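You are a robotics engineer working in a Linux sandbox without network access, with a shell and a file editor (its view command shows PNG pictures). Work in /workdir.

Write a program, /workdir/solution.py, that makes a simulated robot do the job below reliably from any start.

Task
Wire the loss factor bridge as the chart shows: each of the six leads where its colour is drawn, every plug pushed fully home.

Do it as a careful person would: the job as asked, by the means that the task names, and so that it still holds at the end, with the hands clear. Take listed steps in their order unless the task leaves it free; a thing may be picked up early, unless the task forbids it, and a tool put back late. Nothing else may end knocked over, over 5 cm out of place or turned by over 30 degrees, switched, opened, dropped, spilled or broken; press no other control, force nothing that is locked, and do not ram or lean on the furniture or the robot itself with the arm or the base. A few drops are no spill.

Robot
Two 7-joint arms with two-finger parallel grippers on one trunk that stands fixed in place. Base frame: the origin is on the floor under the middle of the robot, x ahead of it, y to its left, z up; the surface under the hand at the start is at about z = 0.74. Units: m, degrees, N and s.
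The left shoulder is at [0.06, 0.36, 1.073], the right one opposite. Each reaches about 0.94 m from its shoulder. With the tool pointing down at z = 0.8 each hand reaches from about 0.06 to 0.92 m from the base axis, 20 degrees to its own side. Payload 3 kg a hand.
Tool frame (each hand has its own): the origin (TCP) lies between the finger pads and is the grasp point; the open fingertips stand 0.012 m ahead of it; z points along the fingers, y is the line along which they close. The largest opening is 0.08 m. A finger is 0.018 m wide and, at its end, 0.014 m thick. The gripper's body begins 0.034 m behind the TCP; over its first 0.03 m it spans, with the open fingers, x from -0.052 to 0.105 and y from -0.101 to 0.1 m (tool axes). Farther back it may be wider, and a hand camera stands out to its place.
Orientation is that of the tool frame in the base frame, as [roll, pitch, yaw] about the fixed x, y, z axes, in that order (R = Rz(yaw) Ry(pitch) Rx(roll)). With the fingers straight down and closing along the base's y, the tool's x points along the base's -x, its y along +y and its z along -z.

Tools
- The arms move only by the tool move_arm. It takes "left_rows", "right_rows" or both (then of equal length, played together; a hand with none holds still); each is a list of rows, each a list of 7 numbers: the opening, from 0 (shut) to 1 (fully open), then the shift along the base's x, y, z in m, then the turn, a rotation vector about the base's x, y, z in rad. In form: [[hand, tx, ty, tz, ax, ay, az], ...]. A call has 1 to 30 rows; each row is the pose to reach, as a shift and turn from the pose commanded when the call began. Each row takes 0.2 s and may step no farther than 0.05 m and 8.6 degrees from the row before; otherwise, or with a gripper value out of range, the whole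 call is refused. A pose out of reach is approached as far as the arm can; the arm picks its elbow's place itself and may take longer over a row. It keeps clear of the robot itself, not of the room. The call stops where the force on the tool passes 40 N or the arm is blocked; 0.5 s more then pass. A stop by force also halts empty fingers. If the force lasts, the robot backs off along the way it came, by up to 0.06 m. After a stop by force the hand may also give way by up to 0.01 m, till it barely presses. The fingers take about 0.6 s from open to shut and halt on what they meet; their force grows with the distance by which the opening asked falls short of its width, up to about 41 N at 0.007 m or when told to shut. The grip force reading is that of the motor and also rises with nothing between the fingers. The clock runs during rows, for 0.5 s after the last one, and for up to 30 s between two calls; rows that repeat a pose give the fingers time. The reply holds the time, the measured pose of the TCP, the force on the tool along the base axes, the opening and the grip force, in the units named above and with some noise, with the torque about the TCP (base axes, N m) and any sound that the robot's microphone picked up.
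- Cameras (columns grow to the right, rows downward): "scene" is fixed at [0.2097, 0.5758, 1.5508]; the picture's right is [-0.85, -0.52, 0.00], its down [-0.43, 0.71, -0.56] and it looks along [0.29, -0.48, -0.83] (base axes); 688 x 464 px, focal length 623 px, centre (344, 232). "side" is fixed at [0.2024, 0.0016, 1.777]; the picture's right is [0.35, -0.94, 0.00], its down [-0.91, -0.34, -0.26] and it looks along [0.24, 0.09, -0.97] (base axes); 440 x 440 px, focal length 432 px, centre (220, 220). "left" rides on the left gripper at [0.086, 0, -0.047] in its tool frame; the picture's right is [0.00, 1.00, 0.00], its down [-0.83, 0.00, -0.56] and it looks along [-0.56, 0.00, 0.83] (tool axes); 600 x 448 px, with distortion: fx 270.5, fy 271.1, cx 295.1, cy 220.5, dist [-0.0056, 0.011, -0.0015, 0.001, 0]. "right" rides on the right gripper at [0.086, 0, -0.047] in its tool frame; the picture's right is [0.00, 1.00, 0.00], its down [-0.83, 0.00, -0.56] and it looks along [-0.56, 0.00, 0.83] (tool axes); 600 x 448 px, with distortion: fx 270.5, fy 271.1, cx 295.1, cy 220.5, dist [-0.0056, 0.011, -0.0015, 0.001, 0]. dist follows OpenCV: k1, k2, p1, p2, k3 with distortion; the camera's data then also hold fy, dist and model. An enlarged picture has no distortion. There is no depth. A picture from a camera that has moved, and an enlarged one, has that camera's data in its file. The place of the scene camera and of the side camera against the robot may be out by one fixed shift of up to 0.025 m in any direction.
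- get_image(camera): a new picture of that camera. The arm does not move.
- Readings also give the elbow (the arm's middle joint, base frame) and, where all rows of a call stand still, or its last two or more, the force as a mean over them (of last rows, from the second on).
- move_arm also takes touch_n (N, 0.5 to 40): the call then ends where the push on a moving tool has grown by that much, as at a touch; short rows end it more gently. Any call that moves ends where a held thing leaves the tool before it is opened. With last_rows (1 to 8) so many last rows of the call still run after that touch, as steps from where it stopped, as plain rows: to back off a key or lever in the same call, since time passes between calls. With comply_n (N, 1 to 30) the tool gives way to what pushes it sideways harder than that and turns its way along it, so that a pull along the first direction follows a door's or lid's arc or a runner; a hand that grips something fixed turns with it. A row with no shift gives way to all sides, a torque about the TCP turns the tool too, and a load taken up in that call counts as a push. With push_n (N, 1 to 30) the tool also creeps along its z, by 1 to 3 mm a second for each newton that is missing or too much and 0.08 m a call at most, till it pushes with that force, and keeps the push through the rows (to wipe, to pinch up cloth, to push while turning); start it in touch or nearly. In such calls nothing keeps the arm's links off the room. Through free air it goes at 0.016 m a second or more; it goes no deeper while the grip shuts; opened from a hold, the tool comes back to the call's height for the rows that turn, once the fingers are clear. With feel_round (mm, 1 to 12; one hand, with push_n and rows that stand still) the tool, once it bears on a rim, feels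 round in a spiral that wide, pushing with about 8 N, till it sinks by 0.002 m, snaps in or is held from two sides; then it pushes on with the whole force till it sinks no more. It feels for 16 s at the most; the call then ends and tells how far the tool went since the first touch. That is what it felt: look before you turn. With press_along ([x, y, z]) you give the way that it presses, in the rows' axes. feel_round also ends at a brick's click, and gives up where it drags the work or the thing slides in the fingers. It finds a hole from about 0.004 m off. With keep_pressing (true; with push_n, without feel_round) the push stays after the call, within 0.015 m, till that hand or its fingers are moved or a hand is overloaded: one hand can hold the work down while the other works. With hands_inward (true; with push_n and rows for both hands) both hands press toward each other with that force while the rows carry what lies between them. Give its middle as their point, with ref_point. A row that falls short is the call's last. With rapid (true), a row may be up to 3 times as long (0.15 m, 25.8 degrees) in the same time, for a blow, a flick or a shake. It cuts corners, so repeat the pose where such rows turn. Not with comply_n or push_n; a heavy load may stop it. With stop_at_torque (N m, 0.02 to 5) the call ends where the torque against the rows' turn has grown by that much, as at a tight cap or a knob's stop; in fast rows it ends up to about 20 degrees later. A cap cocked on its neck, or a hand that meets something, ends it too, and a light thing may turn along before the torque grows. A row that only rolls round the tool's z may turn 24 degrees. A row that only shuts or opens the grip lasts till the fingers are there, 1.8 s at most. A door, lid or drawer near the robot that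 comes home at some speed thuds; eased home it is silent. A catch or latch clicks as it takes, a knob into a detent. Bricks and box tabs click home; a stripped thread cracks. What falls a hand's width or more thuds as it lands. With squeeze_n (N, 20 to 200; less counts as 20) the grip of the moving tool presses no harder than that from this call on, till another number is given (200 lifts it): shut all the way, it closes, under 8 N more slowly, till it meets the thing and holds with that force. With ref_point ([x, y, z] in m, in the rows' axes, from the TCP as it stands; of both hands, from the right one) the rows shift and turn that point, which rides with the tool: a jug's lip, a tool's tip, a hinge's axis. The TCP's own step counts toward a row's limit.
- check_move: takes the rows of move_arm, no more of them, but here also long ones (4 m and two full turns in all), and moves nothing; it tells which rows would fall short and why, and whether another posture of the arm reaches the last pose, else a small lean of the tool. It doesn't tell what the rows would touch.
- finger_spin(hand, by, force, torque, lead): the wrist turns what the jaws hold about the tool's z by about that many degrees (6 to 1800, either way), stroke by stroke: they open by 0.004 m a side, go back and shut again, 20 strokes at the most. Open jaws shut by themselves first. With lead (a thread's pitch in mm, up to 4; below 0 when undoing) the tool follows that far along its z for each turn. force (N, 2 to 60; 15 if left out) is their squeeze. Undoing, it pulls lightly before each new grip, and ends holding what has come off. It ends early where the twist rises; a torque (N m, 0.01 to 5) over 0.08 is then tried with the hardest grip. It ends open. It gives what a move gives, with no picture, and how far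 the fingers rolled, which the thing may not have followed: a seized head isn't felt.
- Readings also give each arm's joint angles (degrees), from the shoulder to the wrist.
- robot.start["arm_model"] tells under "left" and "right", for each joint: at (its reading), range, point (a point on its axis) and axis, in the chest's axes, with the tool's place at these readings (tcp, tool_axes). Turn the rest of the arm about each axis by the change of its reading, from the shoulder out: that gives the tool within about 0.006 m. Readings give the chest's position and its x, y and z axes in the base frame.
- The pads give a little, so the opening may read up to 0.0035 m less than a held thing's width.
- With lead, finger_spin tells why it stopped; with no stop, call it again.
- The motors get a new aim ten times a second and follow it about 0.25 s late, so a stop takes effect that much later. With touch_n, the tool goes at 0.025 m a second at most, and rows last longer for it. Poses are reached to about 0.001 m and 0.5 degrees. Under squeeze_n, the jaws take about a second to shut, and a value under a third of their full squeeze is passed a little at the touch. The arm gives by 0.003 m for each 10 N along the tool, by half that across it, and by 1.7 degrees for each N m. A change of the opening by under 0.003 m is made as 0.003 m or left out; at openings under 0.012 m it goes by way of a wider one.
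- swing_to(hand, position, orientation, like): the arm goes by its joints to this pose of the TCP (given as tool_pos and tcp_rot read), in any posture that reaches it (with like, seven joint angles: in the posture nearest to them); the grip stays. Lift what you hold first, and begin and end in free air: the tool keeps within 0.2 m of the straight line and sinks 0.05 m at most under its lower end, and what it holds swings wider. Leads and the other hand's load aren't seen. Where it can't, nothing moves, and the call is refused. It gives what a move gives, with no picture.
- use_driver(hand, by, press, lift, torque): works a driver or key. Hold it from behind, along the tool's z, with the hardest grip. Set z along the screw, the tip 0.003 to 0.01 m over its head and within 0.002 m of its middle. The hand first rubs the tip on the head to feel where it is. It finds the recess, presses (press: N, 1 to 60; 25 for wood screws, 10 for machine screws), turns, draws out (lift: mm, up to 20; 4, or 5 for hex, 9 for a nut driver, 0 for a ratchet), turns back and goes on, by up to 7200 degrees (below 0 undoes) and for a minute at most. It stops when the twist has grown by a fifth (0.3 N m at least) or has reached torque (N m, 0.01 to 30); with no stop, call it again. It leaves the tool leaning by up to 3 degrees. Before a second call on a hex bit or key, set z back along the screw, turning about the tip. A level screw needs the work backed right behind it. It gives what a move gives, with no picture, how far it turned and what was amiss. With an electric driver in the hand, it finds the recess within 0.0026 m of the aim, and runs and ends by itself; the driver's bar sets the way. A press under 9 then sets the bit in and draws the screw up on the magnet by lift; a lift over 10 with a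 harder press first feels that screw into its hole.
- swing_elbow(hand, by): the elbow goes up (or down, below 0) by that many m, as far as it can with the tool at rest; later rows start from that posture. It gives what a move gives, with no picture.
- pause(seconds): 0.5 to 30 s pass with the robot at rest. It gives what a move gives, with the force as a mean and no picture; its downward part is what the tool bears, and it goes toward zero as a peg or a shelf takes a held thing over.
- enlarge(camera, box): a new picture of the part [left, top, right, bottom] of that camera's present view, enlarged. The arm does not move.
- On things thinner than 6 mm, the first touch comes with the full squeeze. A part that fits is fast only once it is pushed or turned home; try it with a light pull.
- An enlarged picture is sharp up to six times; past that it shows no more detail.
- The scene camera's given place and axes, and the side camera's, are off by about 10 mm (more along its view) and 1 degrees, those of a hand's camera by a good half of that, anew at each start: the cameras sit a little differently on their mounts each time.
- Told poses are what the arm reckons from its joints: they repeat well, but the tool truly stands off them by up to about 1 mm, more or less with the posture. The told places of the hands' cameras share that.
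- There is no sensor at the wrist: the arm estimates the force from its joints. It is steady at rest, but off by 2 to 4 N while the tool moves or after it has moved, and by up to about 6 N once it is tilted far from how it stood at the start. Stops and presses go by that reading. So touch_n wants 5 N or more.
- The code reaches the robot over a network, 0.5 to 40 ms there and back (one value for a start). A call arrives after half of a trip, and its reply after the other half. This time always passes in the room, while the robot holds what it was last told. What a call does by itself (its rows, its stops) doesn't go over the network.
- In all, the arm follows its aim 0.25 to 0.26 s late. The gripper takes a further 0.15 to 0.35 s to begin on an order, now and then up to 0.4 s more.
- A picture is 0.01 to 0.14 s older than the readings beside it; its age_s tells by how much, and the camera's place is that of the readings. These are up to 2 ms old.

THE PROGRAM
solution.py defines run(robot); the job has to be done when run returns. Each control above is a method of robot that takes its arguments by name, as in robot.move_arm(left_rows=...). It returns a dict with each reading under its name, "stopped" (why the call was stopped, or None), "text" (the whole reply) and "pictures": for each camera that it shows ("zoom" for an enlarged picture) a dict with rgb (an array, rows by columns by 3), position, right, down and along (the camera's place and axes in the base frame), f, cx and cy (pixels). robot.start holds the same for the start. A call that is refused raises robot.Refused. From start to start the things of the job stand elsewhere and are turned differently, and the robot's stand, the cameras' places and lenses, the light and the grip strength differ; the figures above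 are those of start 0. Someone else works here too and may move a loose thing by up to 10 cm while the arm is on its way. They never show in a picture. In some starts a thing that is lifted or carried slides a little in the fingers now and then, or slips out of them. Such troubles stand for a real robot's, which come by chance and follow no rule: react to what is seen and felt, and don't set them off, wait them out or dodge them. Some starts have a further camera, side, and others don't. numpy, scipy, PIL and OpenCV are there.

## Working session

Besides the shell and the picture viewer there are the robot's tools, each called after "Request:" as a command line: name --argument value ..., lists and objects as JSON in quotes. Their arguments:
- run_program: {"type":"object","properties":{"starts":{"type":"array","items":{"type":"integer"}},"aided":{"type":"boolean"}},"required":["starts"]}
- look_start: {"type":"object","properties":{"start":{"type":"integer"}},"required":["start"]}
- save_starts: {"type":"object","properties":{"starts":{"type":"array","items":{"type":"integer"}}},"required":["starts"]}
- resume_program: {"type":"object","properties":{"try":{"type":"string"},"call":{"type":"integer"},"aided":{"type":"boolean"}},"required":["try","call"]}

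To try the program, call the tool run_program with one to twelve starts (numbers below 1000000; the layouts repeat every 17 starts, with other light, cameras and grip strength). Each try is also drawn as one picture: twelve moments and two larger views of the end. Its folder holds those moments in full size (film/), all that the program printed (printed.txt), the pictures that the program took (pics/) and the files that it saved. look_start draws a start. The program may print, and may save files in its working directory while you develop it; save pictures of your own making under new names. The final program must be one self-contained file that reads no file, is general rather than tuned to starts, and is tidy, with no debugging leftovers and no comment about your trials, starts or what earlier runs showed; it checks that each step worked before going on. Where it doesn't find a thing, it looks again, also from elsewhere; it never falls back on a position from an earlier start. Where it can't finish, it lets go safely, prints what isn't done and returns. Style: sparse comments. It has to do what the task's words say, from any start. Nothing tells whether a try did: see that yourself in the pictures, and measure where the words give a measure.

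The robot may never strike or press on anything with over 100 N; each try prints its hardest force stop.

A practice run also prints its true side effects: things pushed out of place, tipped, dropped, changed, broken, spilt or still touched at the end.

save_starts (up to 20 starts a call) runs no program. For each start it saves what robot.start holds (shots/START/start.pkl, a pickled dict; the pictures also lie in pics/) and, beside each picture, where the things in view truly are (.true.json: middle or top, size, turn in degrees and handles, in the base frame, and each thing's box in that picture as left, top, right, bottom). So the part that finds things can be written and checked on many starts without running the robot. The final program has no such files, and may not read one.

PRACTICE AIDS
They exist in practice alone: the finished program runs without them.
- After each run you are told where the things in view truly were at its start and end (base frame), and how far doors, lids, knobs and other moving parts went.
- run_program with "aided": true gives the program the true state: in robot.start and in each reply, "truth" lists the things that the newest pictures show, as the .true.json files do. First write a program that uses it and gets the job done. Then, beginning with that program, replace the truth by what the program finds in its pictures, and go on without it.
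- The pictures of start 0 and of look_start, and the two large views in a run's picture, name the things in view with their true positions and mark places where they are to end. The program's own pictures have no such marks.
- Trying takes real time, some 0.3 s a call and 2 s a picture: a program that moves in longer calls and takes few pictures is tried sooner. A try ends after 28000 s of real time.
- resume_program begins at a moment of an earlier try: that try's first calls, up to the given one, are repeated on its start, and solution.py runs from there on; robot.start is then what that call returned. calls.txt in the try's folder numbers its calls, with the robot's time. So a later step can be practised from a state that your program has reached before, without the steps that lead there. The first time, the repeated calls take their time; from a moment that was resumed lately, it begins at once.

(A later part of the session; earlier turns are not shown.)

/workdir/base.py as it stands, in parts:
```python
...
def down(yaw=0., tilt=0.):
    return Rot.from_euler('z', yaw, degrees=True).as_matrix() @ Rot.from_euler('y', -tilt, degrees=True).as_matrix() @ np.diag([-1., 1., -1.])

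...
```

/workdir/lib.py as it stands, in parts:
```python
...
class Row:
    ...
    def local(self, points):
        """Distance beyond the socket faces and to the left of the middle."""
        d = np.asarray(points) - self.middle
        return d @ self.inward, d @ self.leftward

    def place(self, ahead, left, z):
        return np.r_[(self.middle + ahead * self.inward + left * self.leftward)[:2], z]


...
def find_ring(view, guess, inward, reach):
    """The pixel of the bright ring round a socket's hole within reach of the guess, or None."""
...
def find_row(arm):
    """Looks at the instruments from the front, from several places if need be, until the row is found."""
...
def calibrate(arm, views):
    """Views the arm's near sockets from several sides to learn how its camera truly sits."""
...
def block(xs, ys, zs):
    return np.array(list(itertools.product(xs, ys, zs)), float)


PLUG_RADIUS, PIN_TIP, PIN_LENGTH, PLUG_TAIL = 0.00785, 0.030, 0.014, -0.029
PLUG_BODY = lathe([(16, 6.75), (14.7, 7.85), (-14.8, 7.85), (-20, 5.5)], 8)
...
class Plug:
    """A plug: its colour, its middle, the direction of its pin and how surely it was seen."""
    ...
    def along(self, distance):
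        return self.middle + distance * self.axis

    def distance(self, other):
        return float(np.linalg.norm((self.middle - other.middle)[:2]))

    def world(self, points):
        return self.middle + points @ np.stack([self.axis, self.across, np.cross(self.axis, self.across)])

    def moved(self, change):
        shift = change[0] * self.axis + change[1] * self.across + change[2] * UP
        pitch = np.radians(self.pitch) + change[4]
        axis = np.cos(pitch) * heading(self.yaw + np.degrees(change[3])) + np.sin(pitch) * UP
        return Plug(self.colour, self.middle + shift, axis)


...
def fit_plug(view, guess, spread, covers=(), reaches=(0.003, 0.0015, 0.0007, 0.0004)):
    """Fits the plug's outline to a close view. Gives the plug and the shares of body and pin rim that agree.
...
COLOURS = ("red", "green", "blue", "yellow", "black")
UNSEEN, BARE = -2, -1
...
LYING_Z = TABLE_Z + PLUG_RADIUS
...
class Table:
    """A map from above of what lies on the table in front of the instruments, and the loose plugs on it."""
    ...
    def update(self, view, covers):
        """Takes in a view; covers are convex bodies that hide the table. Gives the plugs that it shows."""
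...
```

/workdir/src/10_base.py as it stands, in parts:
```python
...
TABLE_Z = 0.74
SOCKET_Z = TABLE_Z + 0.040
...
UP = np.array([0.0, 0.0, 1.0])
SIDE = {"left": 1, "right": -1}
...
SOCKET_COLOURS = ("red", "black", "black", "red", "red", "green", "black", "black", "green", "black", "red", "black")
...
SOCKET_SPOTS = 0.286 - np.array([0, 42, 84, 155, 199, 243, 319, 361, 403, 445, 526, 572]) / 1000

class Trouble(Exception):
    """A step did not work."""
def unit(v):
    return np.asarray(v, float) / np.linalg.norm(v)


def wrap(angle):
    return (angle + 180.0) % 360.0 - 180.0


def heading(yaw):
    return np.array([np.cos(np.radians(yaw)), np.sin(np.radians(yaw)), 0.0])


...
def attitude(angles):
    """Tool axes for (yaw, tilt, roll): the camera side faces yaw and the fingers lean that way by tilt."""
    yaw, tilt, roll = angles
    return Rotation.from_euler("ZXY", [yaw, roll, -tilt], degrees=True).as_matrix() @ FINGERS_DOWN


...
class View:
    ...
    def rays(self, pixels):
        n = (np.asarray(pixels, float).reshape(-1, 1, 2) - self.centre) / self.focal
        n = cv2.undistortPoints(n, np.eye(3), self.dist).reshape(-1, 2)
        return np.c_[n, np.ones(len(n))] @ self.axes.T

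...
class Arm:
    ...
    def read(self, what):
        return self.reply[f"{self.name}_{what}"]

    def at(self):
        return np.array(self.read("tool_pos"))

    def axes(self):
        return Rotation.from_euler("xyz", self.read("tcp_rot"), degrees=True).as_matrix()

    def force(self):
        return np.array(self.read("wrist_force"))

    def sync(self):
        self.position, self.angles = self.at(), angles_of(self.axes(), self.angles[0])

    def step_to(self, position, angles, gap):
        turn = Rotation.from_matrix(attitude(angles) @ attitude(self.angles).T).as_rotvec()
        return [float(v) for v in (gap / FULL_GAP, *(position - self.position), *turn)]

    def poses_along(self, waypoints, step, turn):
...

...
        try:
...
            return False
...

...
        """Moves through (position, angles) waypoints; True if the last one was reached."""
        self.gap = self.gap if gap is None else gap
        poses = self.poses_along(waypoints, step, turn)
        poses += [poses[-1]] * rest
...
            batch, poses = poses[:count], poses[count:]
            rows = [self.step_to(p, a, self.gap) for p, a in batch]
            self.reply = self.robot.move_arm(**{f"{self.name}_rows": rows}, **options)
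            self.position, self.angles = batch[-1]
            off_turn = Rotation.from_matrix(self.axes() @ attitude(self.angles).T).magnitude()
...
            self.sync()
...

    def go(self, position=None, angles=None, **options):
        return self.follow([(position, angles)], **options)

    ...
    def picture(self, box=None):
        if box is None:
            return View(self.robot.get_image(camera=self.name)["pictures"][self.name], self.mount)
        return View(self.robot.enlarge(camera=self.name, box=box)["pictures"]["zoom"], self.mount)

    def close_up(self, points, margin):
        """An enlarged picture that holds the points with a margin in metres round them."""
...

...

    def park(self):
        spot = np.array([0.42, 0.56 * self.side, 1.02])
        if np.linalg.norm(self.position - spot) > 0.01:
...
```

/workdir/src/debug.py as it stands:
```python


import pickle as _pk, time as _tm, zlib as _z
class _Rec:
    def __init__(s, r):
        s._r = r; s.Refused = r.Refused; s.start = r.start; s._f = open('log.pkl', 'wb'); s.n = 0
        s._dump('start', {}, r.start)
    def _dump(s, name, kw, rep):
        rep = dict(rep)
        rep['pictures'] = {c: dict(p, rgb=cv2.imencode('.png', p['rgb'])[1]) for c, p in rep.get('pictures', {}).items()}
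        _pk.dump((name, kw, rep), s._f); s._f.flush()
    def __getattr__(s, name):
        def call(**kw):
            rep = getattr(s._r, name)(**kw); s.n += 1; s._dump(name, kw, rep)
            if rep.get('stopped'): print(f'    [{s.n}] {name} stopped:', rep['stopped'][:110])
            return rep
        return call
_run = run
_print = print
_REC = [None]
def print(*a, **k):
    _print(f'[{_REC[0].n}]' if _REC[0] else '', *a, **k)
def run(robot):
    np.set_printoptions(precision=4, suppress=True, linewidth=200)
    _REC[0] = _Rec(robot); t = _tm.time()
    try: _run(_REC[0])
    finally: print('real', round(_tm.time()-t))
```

```bash
cd /workdir && python3 - <<'E'
s=open('src/10_base.py').read()
old=s[s.index("    def follow(self"):s.index("    def go(self")]
new='''    def can_follow(self, waypoints):
        rows, before = [], np.zeros(3)
        for position, angles in self.poses_along(waypoints, 0.6, 60.0):
            row = self.step_to(position, angles, self.gap)
            turn = np.array(row[4:])
            if np.linalg.norm(turn - before) > np.pi:
                turn *= 1 - 2 * np.pi / max(np.linalg.norm(turn), 1e-6)
            rows.append(row[:4] + turn.tolist())
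            before = turn
        try:
            text = self.robot.check_move(**{f"{self.name}_rows": rows})["text"]
        except self.robot.Refused:
            return False
        if "fall short" in text: print("   check", self.name, text[:260])  # DBG
        return "fall short" not in text

    def follow(self, waypoints, gap=None, step=0.04, turn=7.0, rest=1, pressing=False, **options):
        """Moves through (position, angles) waypoints; True if the last one was reached."""
        self.gap = self.gap if gap is None else gap
        poses = self.poses_along(waypoints, step, turn)
        poses += [poses[-1]] * rest
        reached = True
        while poses and reached:
            count = 30 if all(abs(a[0] - self.angles[0]) < 150 for _, a in poses[:30]) else 20
            batch, poses = poses[:count], poses[count:]
            rows = [self.step_to(p, a, self.gap) for p, a in batch]
            self.reply = self.robot.move_arm(**{f"{self.name}_rows": rows}, **options)
            self.position, self.angles = batch[-1]
            off_turn = Rotation.from_matrix(self.axes() @ attitude(self.angles).T).magnitude()
            reached = not self.reply["stopped"] and np.linalg.norm(self.at() - self.position) < 0.015 and off_turn < 0.07
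        if not (pressing and reached):
            self.sync()
        return reached

'''
s=s.replace(old,new)
old=s[s.index("    def park(self"):]
new='''    def way_to(self, position, angles):
        """Waypoints that go up, across at a safe height and down."""
        position = np.array(position, float)
        return [(np.r_[self.position[:2], max(self.position[2], TRAVEL_Z)], None),
                (np.r_[position[:2], max(position[2], TRAVEL_Z)], angles), (position, angles)]

    def park(self):
        spot = np.array([0.42, 0.56 * self.side, 1.02])
        if np.linalg.norm(self.position - spot) > 0.01:
            self.follow(self.way_to(spot, (35 * self.side, 15, 0)), rest=0)
'''
s=s.replace(old,new)
s=s.replace("SOCKET_Z = TABLE_Z + 0.040\n","SOCKET_Z = TABLE_Z + 0.040\nCARRY_Z = TABLE_Z + 0.085\nTRAVEL_Z = TABLE_Z + 0.140\n")
s=s.replace("SOCKET_SPOTS = 0.286","""WIRING = (("red", (0, 3)), ("black", (2, 6)), ("green", (5, 8)), ("red", (4, 10)), ("blue", (1, 7)), ("yellow", (9, 11)))
SOCKET_SPOTS = 0.286""")
open('src/10_base.py','w').write(s)
E
cat > src/50_grips.py <<'E'


GRIP_TILT = 35
FINGER = np.array([[x, y, z] for z, thick, half in ((0.0125, 0.0145, 0.0095), (-0.036, 0.027, 0.012))
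                   for x in (-half, half) for y in (0, thick)])
PALM = block((-0.03, 0.03), (-0.102, 0.102), (-0.036, -0.10))
HAND = np.vstack([block(np.linspace(-0.03, 0.03, 5), np.linspace(-0.102, 0.102, 19), (-0.036, -0.055, -0.075, -0.10)),
                  block((-0.053,), (-0.017, 0, 0.017), (-0.044, -0.06, -0.08)),
                  block((0.073, 0.097), (-0.023, 0, 0.023), (-0.05,)), block((0.117,), (-0.023, 0, 0.023), (-0.07,)),
                  block((-0.06, 0.06), (-0.06, 0.06), (-0.14, -0.2, -0.26))])


def fingers(gap):
    return [(FINGER + [0, gap / 2, 0]) * [1, side, 1] for side in (1, -1)]


def hand_covers(arm):
    return [arm.at() + part @ arm.axes().T for part in (*fingers(arm.read("finger_gap")), PALM)]


def hand_is_clear(row, filled, position, angles, gap):
    """Whether the hand keeps off the instruments, the chart and the plugs that are home."""
    points = position + np.vstack([HAND, *fingers(gap)]) @ attitude(angles).T
    ahead, left = row.local(points)
    height = points[:, 2] - TABLE_Z
    top = np.select([ahead > 0.11, ahead > 0.03, ahead > -0.001], [1.0, 0.133, 0.084], -1.0)
    if ((np.abs(left) < 0.33) & (height < top)).any():
        return False
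    low = left[(ahead > -0.05) & (height < 0.052)]
    return not (np.abs(low[:, None] - SOCKET_SPOTS[list(filled)]) < 0.012).any()


def stretch(arm, position, angles):
    """The distance from the shoulder to the wrist, which shows how far the arm has to reach."""
    shoulder = np.array(arm.robot.start["chest position"]) + [0.06, 0.36 * arm.side, 0]
    return np.linalg.norm(position - 0.207 * attitude(angles)[:, 2] - shoulder) - 0.088


class Grip:
    """A way to take a lying plug: from behind (flip 0) or from its pin's side (flip 180), offset along it."""

    def __init__(self, plug, flip, tilt, skew, offset, clearance):
        self.plug, self.flip, self.tilt, self.skew, self.offset = plug, flip, tilt, skew, offset
        self.clearance = clearance
        self.angles = np.array([wrap(plug.yaw + flip + skew), tilt, 0.0])
        self.gap = 0.025 + 0.0005 * abs(skew)
        self.position = plug.along(offset)
        tips = 0.012 * np.cos(np.radians(tilt)) + 0.009 * np.sin(np.radians(tilt))
        self.position[2] = max(self.position[2], LYING_Z - 0.0007) - PLUG_RADIUS + clearance + tips
        self.fits_socket = flip == 0 and tilt == GRIP_TILT and -0.012 < offset < 0.001
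        self.cost = (3 * bool(flip) + 2 * (tilt != GRIP_TILT) + abs(skew) / 10 + 60 * abs(offset + 0.006)
                     + 0.1 * (clearance > 0.003))

    def hover(self):
        return self.position - 0.04 * heading(self.angles[0]) + 0.06 * UP

    def held(self):
        """The plug as it will sit in the tool frame once the jaws have squared it."""
        axis = heading(self.angles[0] - self.flip) * np.cos(np.radians(self.plug.pitch)) + self.plug.axis[2] * UP
        middle = self.plug.along(self.offset) - self.offset * axis
        return (middle - self.position) @ attitude(self.angles), axis @ attitude(self.angles)

    def clutter(self, table):
        """A cost for what lies where the fingers come down, or across the plug between them."""
        forward, across = heading(self.angles[0]), heading(self.angles[0] + 90)
        spread = np.arange(0.0105 + 0.00025 * abs(self.skew), self.gap / 2 + 0.0165, 0.002)
        patch = block(np.arange(-0.011, 0.0151, 0.002), np.r_[spread, -spread], (0,))
        points = self.position + patch[:, :1] * forward + patch[:, 1:2] * across
        kinds = table.kinds(points)
        cables = np.mean(np.where(kinds == COLOURS.index("black"), 0.4, kinds >= 0))
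        plugs = 0.0
        for other in table.plugs:
            if 0.012 < other.distance(self.plug) < 0.08:
                s, t = (points - other.middle) @ other.axis, np.abs((points - other.middle) @ other.across)
                plugs += np.mean((s > -0.03) & (s < 0.031) & (t < np.where(np.abs(s + 0.002) < 0.019, 0.009, 0.004)))
        return (cables * (12 if self.clearance < 0.003 else 3) + 60 * plugs + 3 * (plugs > 0)
                + 12 * covered(table, self.plug, self.offset - 0.012, self.offset + 0.012))


def covered(table, plug, start, end):
    """The share of a stretch of the plug's body over which another lead lies."""
    steps = np.arange(max(start, -0.019), min(end, 0.0145), 0.001)
    kinds = table.kinds(plug.world(block(steps, (-0.003, 0, 0.003), (PLUG_RADIUS / 2,))))
    return float(np.mean((kinds >= 0) & (kinds != COLOURS.index(plug.colour)))) if len(steps) else 0.0


def best_grip(table, filled, plug, flip, tilt, for_socket):
    """The cheapest grip of this kind with the hand clear of the instruments, or None."""
    offsets = (-0.006, -0.011, -0.002, 0.0005) + (() if for_socket else (0.006, 0.011))
    grips = [Grip(plug, flip, tilt, skew, offset, clearance) for skew in (0, 7, -7, 14, -14, 21, -21, 28, -28)
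             for offset in offsets for clearance in (0.0022, 0.0045)]
    for grip in grips:
        grip.cost += grip.clutter(table)
    for grip in sorted(grips, key=lambda grip: grip.cost):
        if hand_is_clear(table.row, filled, grip.position, grip.angles, grip.gap):
            return grip
    return None
E
cat > src/60_hand.py <<'E'


class Hand(Arm):
    """An arm with the skills to take a plug, carry it, lay it down and push it into a socket."""

    def __init__(self, robot, name):
        super().__init__(robot, name)
        self.colour = self.held = None

    def move(self, waypoints, **options):
        reached = self.follow(waypoints, **options)
        if self.held and self.read("finger_gap") < 0.010:
            self.held = None
            raise Trouble(f"the {self.colour} plug slipped out of the {self.name} hand")
        if not reached:
            raise Trouble(f"the {self.name} arm did not get through: {self.reply['stopped']}")

    def held_plug(self):
        return Plug(self.colour, self.at() + self.axes() @ self.held[0], self.axes() @ self.held[1])

    def take(self, grip):
        """From above the plug: comes down round it and shuts."""
        self.move([(grip.position + 0.022 * UP, grip.angles)], gap=grip.gap, step=0.025)
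        if not self.go(grip.position, grip.angles, step=0.005, touch_n=8):
            if self.at()[2] - grip.position[2] > 0.003:
                raise Trouble(f"the fingers met something beside the {grip.plug.colour} plug")
            self.go(self.position + 0.002 * UP)
        self.go(gap=0.0, rest=2)
        print("   gap", self.read("finger_gap"), self.read("grasp_force"), self.at() - grip.position, self.read("elbow"))  # DBG
        if not 0.0125 < self.read("finger_gap") < 0.0175:
            self.go(gap=grip.gap, rest=2)
            raise Trouble(f"the {grip.plug.colour} plug was not gripped well")
        self.colour, self.held = grip.plug.colour, grip.held()

    def release(self):
        self.held = None
        self.go(gap=0.026, rest=2)
        self.move([(self.position + 0.025 * UP, None),
                   (self.position + 0.06 * UP - 0.015 * heading(self.angles[0]), None)], step=0.02, rest=0)

    def lay_down(self):
        """Lowers the held plug till it or a fingertip is on the table, and lets go."""
        plug = self.held_plug()
        lowest = min(plug.world(PLUG_BODY)[:, 2].min(), (self.at() + FINGER @ self.axes().T)[:, 2].min() - 0.001)
        target = self.position - (lowest - TABLE_Z - 0.0015) * UP
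        self.follow([(target + 0.015 * UP, None)], step=0.02)
        self.go(target, step=0.005, touch_n=7)
        self.release()
        return Plug(plug.colour, np.r_[plug.middle[:2], LYING_Z], heading(plug.yaw))

    def measure_held(self):
        """Looks at how the plug sits between the fingers."""
        guess = self.held_plug()
        view = self.close_up([guess.along(-0.005), guess.along(PIN_TIP)], 0.011)
        fits = []
        for shift in (0, 0.004, -0.004, 0.008, -0.008, 0.012, -0.012):
            start = guess.moved([shift, 0, 0, 0, 0])
            fits.append(fit_plug(view, start, (0.004, 0.001, 0.003, 0.02, 0.08), hand_covers(self)))
            if min(fits[-1][1:]) > 0.85:
                break
        plug, body, pin = max(fits, key=lambda fit: fit[1] + fit[2])
        d = plug.middle - guess.middle  # DBG
        print("   held: along %.1f across %.1f up %.1f yaw %.1f pitch %.1f agree %.2f %.2f" % (d @ guess.axis * 1000, d @ guess.across * 1000, d[2] * 1000, plug.yaw - guess.yaw, plug.pitch, body, pin))  # DBG
        if body < 0.45 or pin < 0.45:
            raise Trouble(f"the {self.colour} plug does not sit well in the fingers")
        self.held = (plug.middle - self.at()) @ self.axes(), plug.axis @ self.axes()

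    def front_of(self, socket):
        """Two poses from which the hand, with a plug in it, sees the socket's hole."""
        angles = (self.row.yaw, GRIP_TILT, 0)
        return [(self.row.place(-0.125, SOCKET_SPOTS[socket] + 0.045 * self.side, CARRY_Z), angles),
                (self.row.place(-0.100, SOCKET_SPOTS[socket], CARRY_Z - 0.022), angles)]

    def find_hole(self, socket):
        """Sights the socket's hole from both poses in front of it and gives its place."""
        guess, sightings = self.row.sockets[socket], []
        for pose in self.front_of(socket):
            self.move([pose], step=0.025, rest=2)
            view = self.close_up(guess, 0.02)
            pixel = find_ring(view, guess, self.row.inward, 0.005)
            if pixel is not None:
                sightings.append((view.position, unit(view.rays(pixel)[0])))
        matrix = np.eye(3) / 0.0012 ** 2
        vector = matrix @ guess
        for origin, ray in sightings:
            weight = (np.eye(3) - np.outer(ray, ray)) / 0.00012 ** 2
            matrix, vector = matrix + weight, vector + weight @ origin
        hole = np.linalg.solve(matrix, vector)
        print("   hole", len(sightings), ((hole - guess) * 1000).round(1))  # DBG
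        return hole

    def pose_at(self, hole):
        """The pose that holds the plug level with its pin's tip at the hole."""
        plug = self.held_plug()
        angles = self.angles + [wrap(self.row.yaw - plug.yaw), -np.clip(plug.pitch, -10, 10), 0]
        return hole - attitude(angles) @ (self.held[0] + PIN_TIP * self.held[1]), angles

    def push_home(self, face):
        """Pushes on in small steps till the plug snaps in; face is the TCP's place with the pin's tip at the hole."""
        inward = self.row.inward
        depth = push = 0.0
        for _ in range(16):
            self.go(self.position + (0.003 if push < 12 and depth < 0.009 else 0.0015) * inward, pressing=True, rest=0)
            depth, push = (self.at() - face) @ inward, (self.rest_force - self.force()) @ inward
            print("      push %.1f mm %.1f N" % (depth * 1000, push), ((self.at() - face) * 1000).round(1), self.force(), self.reply.get("heard"))  # DBG
            snapped = "snap" in self.reply["text"]
            if snapped or push > 32 or self.reply["stopped"] or (push > 14 and depth < 0.003):
                break
        self.go(self.position - max(push - 3, 0) * 0.0003 * inward)
        return snapped, depth

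    def insert(self, socket, filled):
        """Finds the hole, aims the pin at it and pushes the plug home."""
        inward = self.row.inward
        for lift in (0.0, 0.0, 0.0015, -0.0015):
            hole = self.find_hole(socket)
            self.measure_held()
            face, angles = self.pose_at(hole + lift * UP)
            if (abs(self.held_plug().pitch) > 13
                    or not hand_is_clear(self.row, filled, face + (PIN_LENGTH - 0.001) * inward, angles, 0.016)):
                raise Trouble(f"the {self.colour} plug has slid too far in the fingers")
            self.move([(face - 0.03 * inward, angles), (face - 0.006 * inward, angles)], step=0.012)
            self.move([(face - 0.003 * inward, angles)])
            self.rest_force = self.force()
            print("   pre", ((self.at() - face) * 1000).round(1), self.rest_force, self.read("elbow"))  # DBG
            self.go(face + 0.007 * inward, angles, step=0.002, touch_n=7)
            print("   stage1", ((self.at() - face) * 1000).round(1), self.force())  # DBG
            snapped, depth = self.push_home(face)
            if snapped or depth > PIN_LENGTH - 0.001:
                self.release()
                return
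            self.go(self.position - (max(depth, 0) + 0.015) * inward, step=0.004)
        raise Trouble(f"the {self.colour} plug did not go into socket {socket + 1}")
E
cat > src/70_job.py <<'E'


LEAD_SPAN = 0.44
MOST_STRETCH = 0.69


class Job:
    """Keeps track of the leads and sockets and chooses what to do next."""

    def __init__(self, robot):
        self.hands = [Hand(robot, name) for name in SIDE]
        self.filled = set()
        self.row = self.table = None

    def prepare(self):
        for hand in self.hands:
            hand.follow(hand.way_to((0.44, 0.5 * hand.side, 1.06), (180 * hand.side, 0, 0)), rest=0)
        for hand in self.hands:
            calibrate(hand, find_row(hand))
            if not self.table:
                self.row, self.table = hand.row, Table(hand.row)
            for left in (0.12, 0.37):
                self.look(hand, -0.13, left * hand.side, 1.0)
            hand.park()

    def use(self, hand):
        for other in self.hands:
            if other is not hand:
                other.park()
        return hand

    def covers(self, hand):
        instruments = np.array([self.row.place(*corner) for corner in block((0, 0.11), (-0.325, 0.325), (TABLE_Z, 0.87))])
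        home = [Plug(None, self.row.sockets[k] - 0.016 * self.row.inward, self.row.inward) for k in self.filled]
        return [instruments, *hand_covers(hand), *(plug.world(PLUG_BODY * 1.2) for plug in home)]

    def look(self, hand, ahead, left, height):
        """Maps the table from above the given place."""
        position = self.row.place(np.clip(ahead, -0.2, -0.03) - 0.06, left, height)
        self.use(hand).follow(hand.way_to(position, (self.row.yaw, 22, 0)), rest=2)
        self.table.update(hand.picture([70, 0, 530, 345]), self.covers(hand))

    def hand_for(self, point):
        """The hand that is at work already if it reaches the point with ease, else the nearer one."""
        return min(self.hands, key=lambda hand: -hand.side * point[1] + 0.3 * np.linalg.norm(hand.position - point))

    def survey(self, shift=0.0):
        for left in (0.37, 0.12, -0.12, -0.37):
            self.look(self.hand_for(self.row.place(0, left, 1.0)), -0.13 + shift, left + shift, 1.0)

    def loose(self, colour):
        """The likeliest loose plugs of this colour, as many as there should be, from left to right."""
        count = sum(k not in self.filled for lead, sockets in WIRING if lead == colour for k in sockets)
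        plugs = sorted((plug for plug in self.table.plugs if plug.colour == colour), key=lambda plug: -plug.score)[:count]
        return sorted(plugs, key=lambda plug: -self.row.local(plug.middle)[1]), count

    def plugs_of(self, colour, open_sockets):
        """Looks afresh at a lead's loose plugs, and searches the table if some are missing."""
        for shift in (None, 0.0, 0.05, -0.06):
            plugs, count = self.loose(colour)
            if shift is None and plugs:
                middle = np.mean([plug.middle for plug in plugs[:len(open_sockets)]], 0)
                self.look(self.hand_for(middle), *self.row.local(middle), 0.95)
            elif shift is not None:
                self.survey(shift)
            plugs, count = self.loose(colour)
            if len(plugs) == count:
                return plugs[:len(open_sockets)]
        raise Trouble(f"a {colour} plug was not found")

    def lift_and_carry(self, grip, position, angles):
        """Waypoints from a grip, along a lane in front of the plugs that are home, to a pose."""
        start = grip.position
        if covered(self.table, grip.plug, grip.offset + 0.008, 0.02) > 0.08:
            way = [(start + 0.005 * UP, grip.angles), (start + 0.02 * UP - 0.035 * grip.plug.axis, grip.angles)]
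        else:
            way = [(start + 0.03 * UP, grip.angles)]
        (ahead, left), (end_ahead, end_left) = self.row.local(way[-1][0]), self.row.local(position)
        lane = -0.17 if abs(left - end_left) > 0.15 else -0.125
        return way + [(self.row.place(min(ahead, lane), left, CARRY_Z), grip.angles),
                      (self.row.place(min(end_ahead, lane), end_left, CARRY_Z), angles), (position, angles)]

    def feasible(self, hand, grip, ends):
        """Winds the grip's yaw so that the hand can take the plug and bring it through the poses; False if it can't."""
        if any(stretch(hand, *pose) > MOST_STRETCH for pose in [(grip.position, grip.angles), *ends]):
            return False
        yaw = wrap(grip.angles[0])
        for grip.angles[0] in (yaw, yaw + 360 * hand.side):
            if -110 < grip.angles[0] * hand.side < 320:
                way = hand.way_to(grip.hover(), grip.angles) + [(grip.position, grip.angles)]
                if self.use(hand).can_follow(way + self.lift_and_carry(grip, *ends[0]) + ends[1:]):
                    return True
        return False

    def pick(self, hand, grip, for_socket):
        """Takes a close look at the plug from above, corrects the grip and takes it."""
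        plug, colour = grip.plug, grip.plug.colour
        hand.move(hand.way_to(grip.hover(), grip.angles), gap=grip.gap, rest=2)
        view, covers = hand.close_up(plug.middle, 0.055), self.covers(hand)
        self.table.update(view, covers)
        near = [other for other in self.table.plugs if other.colour == colour and other.distance(plug) < 0.02
                and abs(wrap(other.yaw - plug.yaw)) < 25]
        if not near:
            raise Trouble(f"the {colour} plug is no longer where it was seen")
        plug, body, pin = fit_plug(view, near[0], (0.003, 0.003, 0.002, 0.1, 0.06), covers)
        print("   fit", plug.middle, "yaw %.1f pitch %.1f agree %.2f %.2f score %.2f" % (plug.yaw, plug.pitch, body, pin, near[0].score))  # DBG
        if body < 0.4:
            self.table.plugs.remove(near[0])
            raise Trouble(f"what looked like a {colour} plug is none")
        closer = best_grip(self.table, self.filled, plug, grip.flip, grip.tilt, for_socket)
        if not closer:
            raise Trouble(f"there is no room round the {colour} plug")
        closer.angles[0] = grip.angles[0] + wrap(closer.angles[0] - grip.angles[0])
        print("   grip", closer.flip, closer.tilt, closer.skew, closer.offset, closer.clearance, "cost %.2f" % closer.cost)  # DBG
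        hand.take(closer)
        self.table.plugs.remove(near[0])
        hand.measure_held()  # DBG
        return closer

    def plug_in(self, plug, socket):
        """Puts the plug into the socket if one hand can do it all; False if none can."""
        grip = best_grip(self.table, self.filled, plug, 0, GRIP_TILT, True)
        if not grip or grip.cost > 6:
            return False
        for hand in sorted(self.hands, key=lambda hand: -hand.side * (plug.middle + self.row.sockets[socket])[1]):
            front = hand.front_of(socket)
            home = (self.row.place(-0.01, SOCKET_SPOTS[socket], SOCKET_Z + 0.01), front[0][1])
            if self.feasible(hand, grip, front + [home]):
                print("PLUG", plug.colour, plug.middle, round(plug.yaw), "->", socket, hand.name)  # DBG
                grip = self.pick(hand, grip, True)
                hand.move(self.lift_and_carry(grip, *front[0]), step=0.025, rest=0)
                hand.insert(socket, self.filled)
                self.filled.add(socket)
                return True
        return False

    def free_spots(self, goal_left, anchor, moved=None):
        """Places to lay a plug down near a given place along the row, the best first."""
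        patch = block(np.arange(-0.034, 0.04, 0.003), np.arange(-0.033, 0.034, 0.003), (0,))
        spots = []
        for ahead, left in itertools.product(np.arange(-0.27, -0.11, 0.015), np.arange(-0.42, 0.421, 0.015)):
            spot = self.row.place(ahead, left, LYING_Z)
            kinds = self.table.kinds(spot + patch[:, :1] * self.row.inward + patch[:, 1:2] * self.row.leftward)
            cost = 6 * abs(left - goal_left) + 3 * abs(ahead + 0.18) + 12 * np.mean(kinds >= 0) + np.mean(kinds == UNSEEN)
            cost += sum(5 for other in self.table.plugs if other is not moved and np.linalg.norm(other.middle - spot) < 0.065)
            if anchor is not None:
                cost += 40 * max(np.linalg.norm(anchor - spot) - (LEAD_SPAN - 0.07), 0)
            spots.append((cost, spot))
        return [spot for _, spot in sorted(spots, key=lambda item: item[0])]

    def shift(self, plug, goal_left, anchor):
        """Lays the plug down in a free place, with its pin towards the instruments; False if no hand can."""
        grips = [best_grip(self.table, self.filled, plug, flip, tilt, False)
                 for flip, tilt in ((0, GRIP_TILT), (0, 10), (180, 10), (180, GRIP_TILT))]
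        spots = self.free_spots(goal_left, anchor, plug)
        for grip in sorted(filter(None, grips), key=lambda grip: grip.cost):
            for hand in sorted(self.hands, key=lambda hand: -hand.side * plug.middle[1]):
                angles = (self.row.yaw + grip.flip * hand.side, grip.tilt, 0)
                offset = attitude(angles) @ grip.held()[0]
                spot = next((spot for spot in spots if stretch(hand, spot - offset, angles) < MOST_STRETCH - 0.05), None)
                if spot is None:
                    continue
                above = (np.r_[(spot - offset)[:2], CARRY_Z], angles)
                if self.feasible(hand, grip, [above, (spot - offset, angles)]):
                    print("SHIFT", plug.colour, plug.middle, round(plug.yaw), "->", spot, hand.name)  # DBG
                    grip = self.pick(hand, grip, False)
                    hand.move(self.lift_and_carry(grip, *above), step=0.025)
                    self.table.plugs.append(hand.lay_down())
                    return True
        return False

    def anchor(self, plug, plugs, sockets):
        """Where the other end of the plug's lead is."""
        ends = [other.middle for other in plugs if other is not plug]
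        return (ends + [self.row.sockets[k] - 0.03 * self.row.inward for k in sockets if k in self.filled])[0]

    def step(self):
        """Brings one plug home, or moves one to where that can be done."""
        colour, sockets = next(lead for lead in WIRING if not self.filled.issuperset(lead[1]))
        open_sockets = [k for k in sockets if k not in self.filled]
        plugs = self.plugs_of(colour, open_sockets)
        pairs = sorted(zip(plugs, open_sockets), key=lambda pair: np.linalg.norm(pair[0].middle - self.row.sockets[pair[1]]))
        if len(pairs) == 2:
            pairs += [(pairs[0][0], pairs[1][1]), (pairs[1][0], pairs[0][1])]
        for plug, socket in pairs:
            span = np.linalg.norm(self.row.sockets[socket] - 0.03 * self.row.inward - self.anchor(plug, plugs, sockets))
            if span < LEAD_SPAN and self.plug_in(plug, socket):
                return
        for plug, socket in pairs[:2]:
            goal = (self.row.local(plug.middle)[1] + 2 * SOCKET_SPOTS[socket]) / 3
            if self.shift(plug, goal, self.anchor(plug, plugs, sockets)):
                return
        raise Trouble(f"no {colour} plug can be reached")

    def make_safe(self):
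        """Lays down whatever a hand still holds, and lifts the hands off the table."""
        for hand in self.hands:
            if hand.held:
                ahead, left = self.row.local(hand.position)
                spot = self.free_spots(left, None)[0]
                angles = (self.row.yaw + 180 * round((hand.angles[0] - self.row.yaw) / 180), hand.angles[1], 0)
                hand.follow([(self.row.place(min(ahead, -0.08), left, hand.position[2] + 0.005), None),
                             (np.r_[(spot - attitude(angles) @ hand.held[0])[:2], CARRY_Z], angles)], step=0.02)
                self.table.plugs.append(hand.lay_down())
            elif hand.position[2] < TRAVEL_Z:
                hand.go(gap=max(hand.gap, 0.026))
                hand.go(np.r_[hand.position[:2], TRAVEL_Z], step=0.025)

    def work(self):
        self.prepare()
        troubles = 0
        while len(self.filled) < 12 and troubles < 5:
            try:
                self.step()
            except Trouble as trouble:
                print(trouble)
                troubles += 1
                self.make_safe()


def run(robot):
    job = Job(robot)
    try:
        job.work()
    except Trouble as trouble:
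        print(trouble)
    for hand in job.hands:
        hand.park()
    print("filled", sorted(job.filled))
E
cat > build.sh <<'E'
#!/bin/sh
cd /workdir
cat src/[1-8]0_*.py > lib.py
if [ "$1" = final ]; then grep -v '# DBG$' lib.py > solution.py; else cat lib.py src/debug.py > solution.py; fi
python3 -c "import solution"
E
chmod +x build.sh; ./build.sh
```

```text
(no output)
```

Request:
run_program --starts '[0,2,13]'

```text
start 0: the program ran to its end; ended at 337 s after 278 calls; force stops 0; side effects: none; picture: runs/010_start0/film.png
truly, at the start (base frame, m): yellow test lead middle [0.393, 0.399, 0.743]; yellow test plug middle [0.536, 0.4, 0.748], turned -103.0 degrees; yellow test plug middle [0.521, 0.336, 0.748], turned -103.0 degrees; red test lead middle [0.433, 0.141, 0.743]; red test plug middle [0.549, 0.226, 0.748], turned -67.0 degrees; red test plug middle [0.575, 0.165, 0.748], turned -67.0 degrees; black test lead middle [0.371, 0.09, 0.744]; black test plug middle [0.512, 0.118, 0.748], turned -92.0 degrees; black test plug middle [0.51, 0.052, 0.748], turned -92.0 degrees; green test lead middle [0.371, -0.104, 0.743]; green test plug middle [0.498, -0.037, 0.748], turned -76.0 degrees; green test plug middle [0.514, -0.101, 0.748], turned -76.0 degrees; red test lead middle [0.407, -0.256, 0.743]; red test plug middle [0.523, -0.173, 0.748], turned -68.0 degrees; red test plug middle [0.548, -0.234, 0.748], turned -68.0 degrees; blue test lead middle [0.477, -0.404, 0.743]
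truly, at the end (base frame, m): yellow test lead middle [0.393, 0.399, 0.743]; yellow test plug middle [0.536, 0.4, 0.748], turned -103.0 degrees; yellow test plug middle [0.521, 0.336, 0.748], turned -103.0 degrees; red test lead middle [0.476, 0.221, 0.758]; red test plug middle [0.61, 0.302, 0.78], turned -90.0 degrees; red test plug middle [0.611, 0.147, 0.78], turned -90.0 degrees; black test lead middle [0.484, 0.1, 0.759]; black test plug middle [0.61, 0.218, 0.78], turned -90.0 degrees; black test plug middle [0.61, -0.017, 0.78], turned -90.0 degrees; green test lead middle [0.476, -0.024, 0.759]; green test plug middle [0.61, 0.059, 0.78], turned -90.0 degrees; green test plug middle [0.61, -0.101, 0.78], turned -90.0 degrees; red test lead middle [0.443, -0.239, 0.751]; red test plug middle [0.526, -0.172, 0.748], turned -85.0 degrees; red test plug middle [0.61, -0.224, 0.78], turned -90.0 degrees; blue test lead middle [0.477, -0.404, 0.743]
, 1.268]
[198]    stage1 [ 4.7 -0.   0. ] [-6.6  0.1  0.8]
[199]       push 7.5 mm 5.9 N [ 7.5 -0.2  0. ] [-7.2  0.2  0.3] None
[200]       push 8.7 mm 10.4 N [ 8.7 -0.2  0.1] [-11.7  -0.1   1.6] None
[201]       push 9.4 mm 15.6 N [ 9.4 -0.   0.3] [-16.9   3.    2. ] None
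[202]       push 11.1 mm 16.5 N [11.1 -0.   0. ] [-17.8   4.4   3.8] None
[203]       push 12.8 mm 16.0 N [12.8 -0.3  0.3] [-17.3   4.2   1.3] snap
[210] PLUG red [ 0.5463 -0.2336  0.7479] 20 -> 10 right
[212]    fit [ 0.548  -0.2332  0.7492] yaw 22.3 pitch -0.4 agree 1.00 1.00 score 1.60
[212]    grip 0 35 0 -0.006 0.0022 cost 0.00
[215]    gap 0.0146 40.7 [0.0004 0.0004 0.0005] [0.299, -0.4709, 1.2671]
[216]    held: along -0.4 across 0.5 up -1.4 yaw 0.4 pitch 0.8 agree 1.00 1.00
[221]    hole 2 [0.1 0.3 1.7]
[222]    held: along 0.5 across -0.2 up -0.1 yaw 0.0 pitch 0.7 agree 1.00 1.00
[224]    pre [-2.6  0.5  0.5] [-1.5  0.3 -1.1] [0.293, -0.45, 1.2829]
[225]    stage1 [ 6.1 -0.  -0.7] [-3.8  1.3 -0.3]
[226]       push 8.7 mm 3.1 N [ 8.7  0.1 -0.5] [-4.6  1.1 -3.2] None
[227]       push 10.5 mm 7.0 N [10.5  0.1 -0.7] [-8.5  1.3 -2.4] None
[228]       push 11.3 mm 7.5 N [11.3  0.4 -0.7] [-9.   0.6 -0.6] None
[229]       push 13.7 mm 6.9 N [13.7  0.2 -0.6] [-8.4  1.7 -2.5] snap
[235] PLUG red [ 0.5233 -0.1706  0.7479] 5 -> 4 right
[237]    fit [ 0.5266 -0.1705  0.7505] yaw 4.7 pitch -0.5 agree 1.00 1.00 score 1.64
[237]    grip 0 35 0 -0.006 0.0022 cost 0.00
[239] the fingers met something beside the red plug
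[244] PLUG red [ 0.5253 -0.1706  0.7479] 5 -> 4 right
[246]    fit [ 0.5266 -0.1708  0.7503] yaw 4.7 pitch -0.3 agree 1.00 1.00 score 1.64
[246]    grip 0 35 0 -0.006 0.0022 cost 0.00
[248] the fingers met something beside the red plug
[253] PLUG red [ 0.5253 -0.1706  0.7479] 5 -> 4 right
[255]    fit [ 0.5265 -0.1707  0.7504] yaw 4.7 pitch -0.4 agree 1.00 1.00 score 1.65
[255]    grip 0 35 0 -0.006 0.0022 cost 0.00
[257] the fingers met something beside the red plug
[262] PLUG red [ 0.5253 -0.1706  0.7479] 5 -> 4 right
[264]    fit [ 0.5268 -0.1706  0.7505] yaw 4.7 pitch -0.5 agree 1.00 1.00 score 1.65
[264]    grip 0 35 0 -0.006 0.0022 cost 0.00
[266] the fingers met something beside the red plug
[271] PLUG red [ 0.5253 -0.1706  0.7479] 5 -> 4 right
[273]    fit [ 0.5264 -0.1707  0.7504] yaw 4.7 pitch -0.5 agree 1.00 1.00 score 1.65
[273]    grip 0 35 0 -0.006 0.0022 cost 0.00
[275] the fingers met something beside the red plug
[278] filled [0, 2, 3, 5, 6, 8, 10]
[278] real 491

start 2: the program ran to its end; ended at 109 s after 91 calls; force stops 0; side effects: none; picture: runs/010_start2/film.png
truly, at the start (base frame, m): yellow test lead middle [0.324, 0.406, 0.743]; yellow test plug middle [0.467, 0.402, 0.748], turned -105.0 degrees; yellow test plug middle [0.45, 0.339, 0.748], turned -104.0 degrees; red test lead middle [0.447, 0.29, 0.743]; red test plug middle [0.584, 0.333, 0.748], turned -86.0 degrees; red test plug middle [0.589, 0.267, 0.748], turned -86.0 degrees; black test lead middle [0.402, 0.107, 0.743]; black test plug middle [0.522, 0.191, 0.748], turned -71.0 degrees; black test plug middle [0.54, 0.125, 0.748], turned -65.0 degrees; green test lead middle [0.432, 0.077, 0.744]; green test plug middle [0.576, 0.082, 0.748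], turned -101.0 degrees; green test plug middle [0.562, 0.016, 0.748], turned -104.0 degrees; red test lead middle [0.365, -0.162, 0.743]; red test plug middle [0.489, -0.091, 0.748], turned -73.0 degrees; red test plug middle [0.508, -0.154, 0.748], turned -73.0 degrees; blue test lead middle [0.332, -0.261, 0.743]
truly, at the end (base frame, m): yellow test lead middle [0.324, 0.406, 0.743]; yellow test plug middle [0.467, 0.402, 0.748], turned -105.0 degrees; yellow test plug middle [0.45, 0.339, 0.748], turned -104.0 degrees; red test lead middle [0.461, 0.253, 0.751]; red test plug middle [0.584, 0.333, 0.748], turned -85.0 degrees; red test plug middle [0.61, 0.197, 0.78], turned -90.0 degrees; black test lead middle [0.402, 0.107, 0.743]; black test plug middle [0.522, 0.191, 0.748], turned -71.0 degrees; black test plug middle [0.54, 0.125, 0.748], turned -65.0 degrees; green test lead middle [0.432, 0.077, 0.744]; green test plug middle [0.576, 0.082, 0.748], turned -101.0 degrees; green test plug middle [0.562, 0.016, 0.748], turned -104.0 degrees; red test lead middle [0.365, -0.162, 0.743]; red test plug middle [0.489, -0.091, 0.748], turned -73.0 degrees; red test plug middle [0.508, -0.154, 0.748], turned -73.0 degrees; blue test lead middle [0.332, -0.261, 0.743]
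10.3 mm 7.5 N [10.3 -0.3  0.3] [-7.3  0.4  5.5] None
[65]       push 10.8 mm 8.9 N [10.8 -0.4  0.3] [-8.7  2.1  6.7] None
[66]       push 12.3 mm 9.5 N [12.3 -0.4  0.2] [-9.3 -0.3  6.3] None
[67]       push 14.0 mm 9.0 N [14.  -0.5  0.5] [-8.8  0.4  4. ] snap
[73]    check left left hand would fall short: row 4, 5, 6, 7, 8, 9, 10 (row 4: joint 3, 5 at its end (1 is at the shoulder); short by 0.073 m and 1.0 degrees; another posture of the arm reaches the last pose)
[74]    check left left hand would fall short: row 4, 5, 6, 9 (row 4: joint 3, 5 at its end (1 is at the shoulder); short by 0.073 m and 1.0 degrees; another posture of the arm reaches the last pose)
[74] no red plug can be reached
[77]    check left left hand would fall short: row 4, 5, 6, 7, 8, 9, 10 (row 4: joint 3, 5 at its end (1 is at the shoulder); short by 0.073 m and 1.0 degrees; another posture of the arm reaches the last pose)
[78]    check left left hand would fall short: row 4, 5, 6, 9 (row 4: joint 3, 5 at its end (1 is at the shoulder); short by 0.073 m and 1.0 degrees; another posture of the arm reaches the last pose)
[78] no red plug can be reached
[81]    check left left hand would fall short: row 4, 5, 6, 7, 8, 9, 10 (row 4: joint 3, 5 at its end (1 is at the shoulder); short by 0.073 m and 1.0 degrees; another posture of the arm reaches the last pose)
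[82]    check left left hand would fall short: row 4, 5, 6, 9 (row 4: joint 3, 5 at its end (1 is at the shoulder); short by 0.073 m and 1.0 degrees; another posture of the arm reaches the last pose)
[82] no red plug can be reached
[85]    check left left hand would fall short: row 4, 5, 6, 7, 8, 9, 10 (row 4: joint 3, 5 at its end (1 is at the shoulder); short by 0.073 m and 1.0 degrees; another posture of the arm reaches the last pose)
[86]    check left left hand would fall short: row 4, 5, 6, 9 (row 4: joint 3, 5 at its end (1 is at the shoulder); short by 0.073 m and 1.0 degrees; another posture of the arm reaches the last pose)
[86] no red plug can be reached
[89]    check left left hand would fall short: row 4, 5, 6, 7, 8, 9, 10 (row 4: joint 3, 5 at its end (1 is at the shoulder); short by 0.073 m and 1.0 degrees; another posture of the arm reaches the last pose)
[90]    check left left hand would fall short: row 4, 5, 6, 9 (row 4: joint 3, 5 at its end (1 is at the shoulder); short by 0.073 m and 1.0 degrees; another posture of the arm reaches the last pose)
[90] no red plug can be reached
[91] filled [3]
[91] real 129

start 13: the program ran to its end; ended at 765 s after 551 calls; force stops 2, the hardest at 56 N; side effects: none; picture: runs/010_start13/film.png
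truly, at the start (base frame, m): yellow test lead middle [0.316, 0.458, 0.743]; yellow test plug middle [0.457, 0.453, 0.748], turned -107.0 degrees; yellow test plug middle [0.445, 0.392, 0.748], turned -106.0 degrees; red test lead middle [0.427, 0.398, 0.743]; red test plug middle [0.564, 0.352, 0.748], turned -121.0 degrees; red test plug middle [0.528, 0.297, 0.748], turned -120.0 degrees; black test lead middle [0.427, 0.229, 0.743]; black test plug middle [0.57, 0.237, 0.748], turned -100.0 degrees; black test plug middle [0.558, 0.172, 0.748], turned -100.0 degrees; green test lead middle [0.386, 0.0, 0.743]; green test plug middle [0.512, 0.067, 0.748], turned -75.0 degrees; green test plug middle [0.529, 0.004, 0.748], turned -75.0 degrees; red test lead middle [0.439, -0.105, 0.744]; red test plug middle [0.57, -0.046, 0.748], turned -79.0 degrees; red test plug middle [0.582, -0.111, 0.748], turned -79.0 degrees; blue test lead middle [0.342, -0.145, 0.743]
truly, at the end (base frame, m): yellow test lead middle [0.33, 0.44, 0.743]; yellow test plug middle [0.457, 0.453, 0.748], turned -107.0 degrees; yellow test plug middle [0.476, 0.387, 0.748], turned -101.0 degrees; red test lead middle [0.489, 0.307, 0.773]; red test plug middle [0.61, 0.402, 0.78], turned -90.0 degrees; red test plug middle [0.611, 0.247, 0.78], turned -90.0 degrees; black test lead middle [0.485, 0.2, 0.756]; black test plug middle [0.61, 0.318, 0.78], turned -90.0 degrees; black test plug middle [0.61, 0.083, 0.78], turned -90.0 degrees; green test lead middle [0.476, 0.079, 0.757]; green test plug middle [0.609, 0.159, 0.78], turned -90.0 degrees; green test plug middle [0.61, -0.001, 0.78], turned -90.0 degrees; red test lead middle [0.504, 0.053, 0.764]; red test plug middle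 [0.61, 0.203, 0.78], turned -90.0 degrees; red test plug middle [0.611, -0.124, 0.78], turned -91.0 degrees; blue test lead middle [0.451, 0.158, 0.765]
the last pose)
[501] SHIFT blue [0.3497 0.2358 0.7479] 55 -> [0.3566 0.3108 0.7479] right
[503]    fit [0.3509 0.2371 0.749 ] yaw 57.1 pitch -1.5 agree 0.91 1.00 score 1.61
[503]    grip 0 10 0 -0.006 0.0045 cost 2.40
[506]    gap 0.0148 35.6 [ 0.0002 -0.0004  0.0004] [0.1917, -0.1149, 1.2442]
[507]    held: along -0.3 across -0.4 up -0.7 yaw 0.1 pitch -1.6 agree 1.00 1.00
[516]    check left left hand would fall short: row 2, 3, 4, 5, 6, 7, 8, 9, 10 (row 2: joint 4, 7 at its end (1 is at the shoulder); short by 0.162 m and 18.0 degrees; another posture of the arm reaches the last pose)
[517]    check left left hand would fall short: row 2, 3, 4, 5, 6, 7, 8, 9 (row 2: joint 4, 7 at its end (1 is at the shoulder); short by 0.154 m and 16.0 degrees; another posture of the arm reaches the last pose)
[519] SHIFT blue [0.3847 0.2879 0.7479] 15 -> [0.4918 0.206  0.7479] right
[521]    fit [0.3854 0.2873 0.7502] yaw 19.3 pitch -1.8 agree 0.78 0.85 score 1.60
[521]    grip 0 35 0 -0.006 0.0045 cost 0.41
[524]    gap 0.0144 34.8 [-0.0007  0.0005  0.0005] [0.2249, -0.1097, 1.202]
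[525]    held: along 0.8 across -0.1 up -1.9 yaw 1.9 pitch 0.2 agree 0.89 1.00
[534]    check left left hand would fall short: row 2, 3, 4, 6, 7, 8, 9, 10 (row 2: joint 1, 7 at its end (1 is at the shoulder); short by 0.055 m and 23.0 degrees; another posture of the arm reaches the last pose)
[535]    check left left hand would fall short: row 2, 3, 4, 7, 8, 9 (row 2: joint 1, 7 at its end (1 is at the shoulder); short by 0.055 m and 23.0 degrees; another posture of the arm reaches the last pose)
[537]    check right right hand would fall short: row 8, 9, 10 (row 8: the arm would meet the other arm; short by 0.028 m and 6.0 degrees; another posture of the arm reaches the last pose)
[538] SHIFT blue [0.5328 0.2091 0.7479] -35 -> [0.3716 0.3109 0.7479] left
[540]    fit [0.5342 0.209  0.7537] yaw -36.2 pitch 4.4 agree 0.75 0.23 score 1.56
[540]    grip 0 10 0 -0.006 0.0045 cost 2.24
[543]    gap 0.0144 34.6 [ 0.0001 -0.0001  0.    ] [0.2951, 0.425, 1.29]
[544]    held: along -0.4 across 0.2 up -3.2 yaw -2.8 pitch 1.8 agree 0.70 0.67
[545]     [545] move_arm stopped: stopped in row 11 (left hand): the arm was blocked (arm near the robot's body); the commanded pose is now the 
[545] the left arm did not get through: stopped in row 11 (left hand): the arm was blocked (arm near the robot's body); the commanded pose is now the measured one
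[551] filled [0, 2, 3, 4, 5, 6, 7, 8, 10]
[551] real 1479
```

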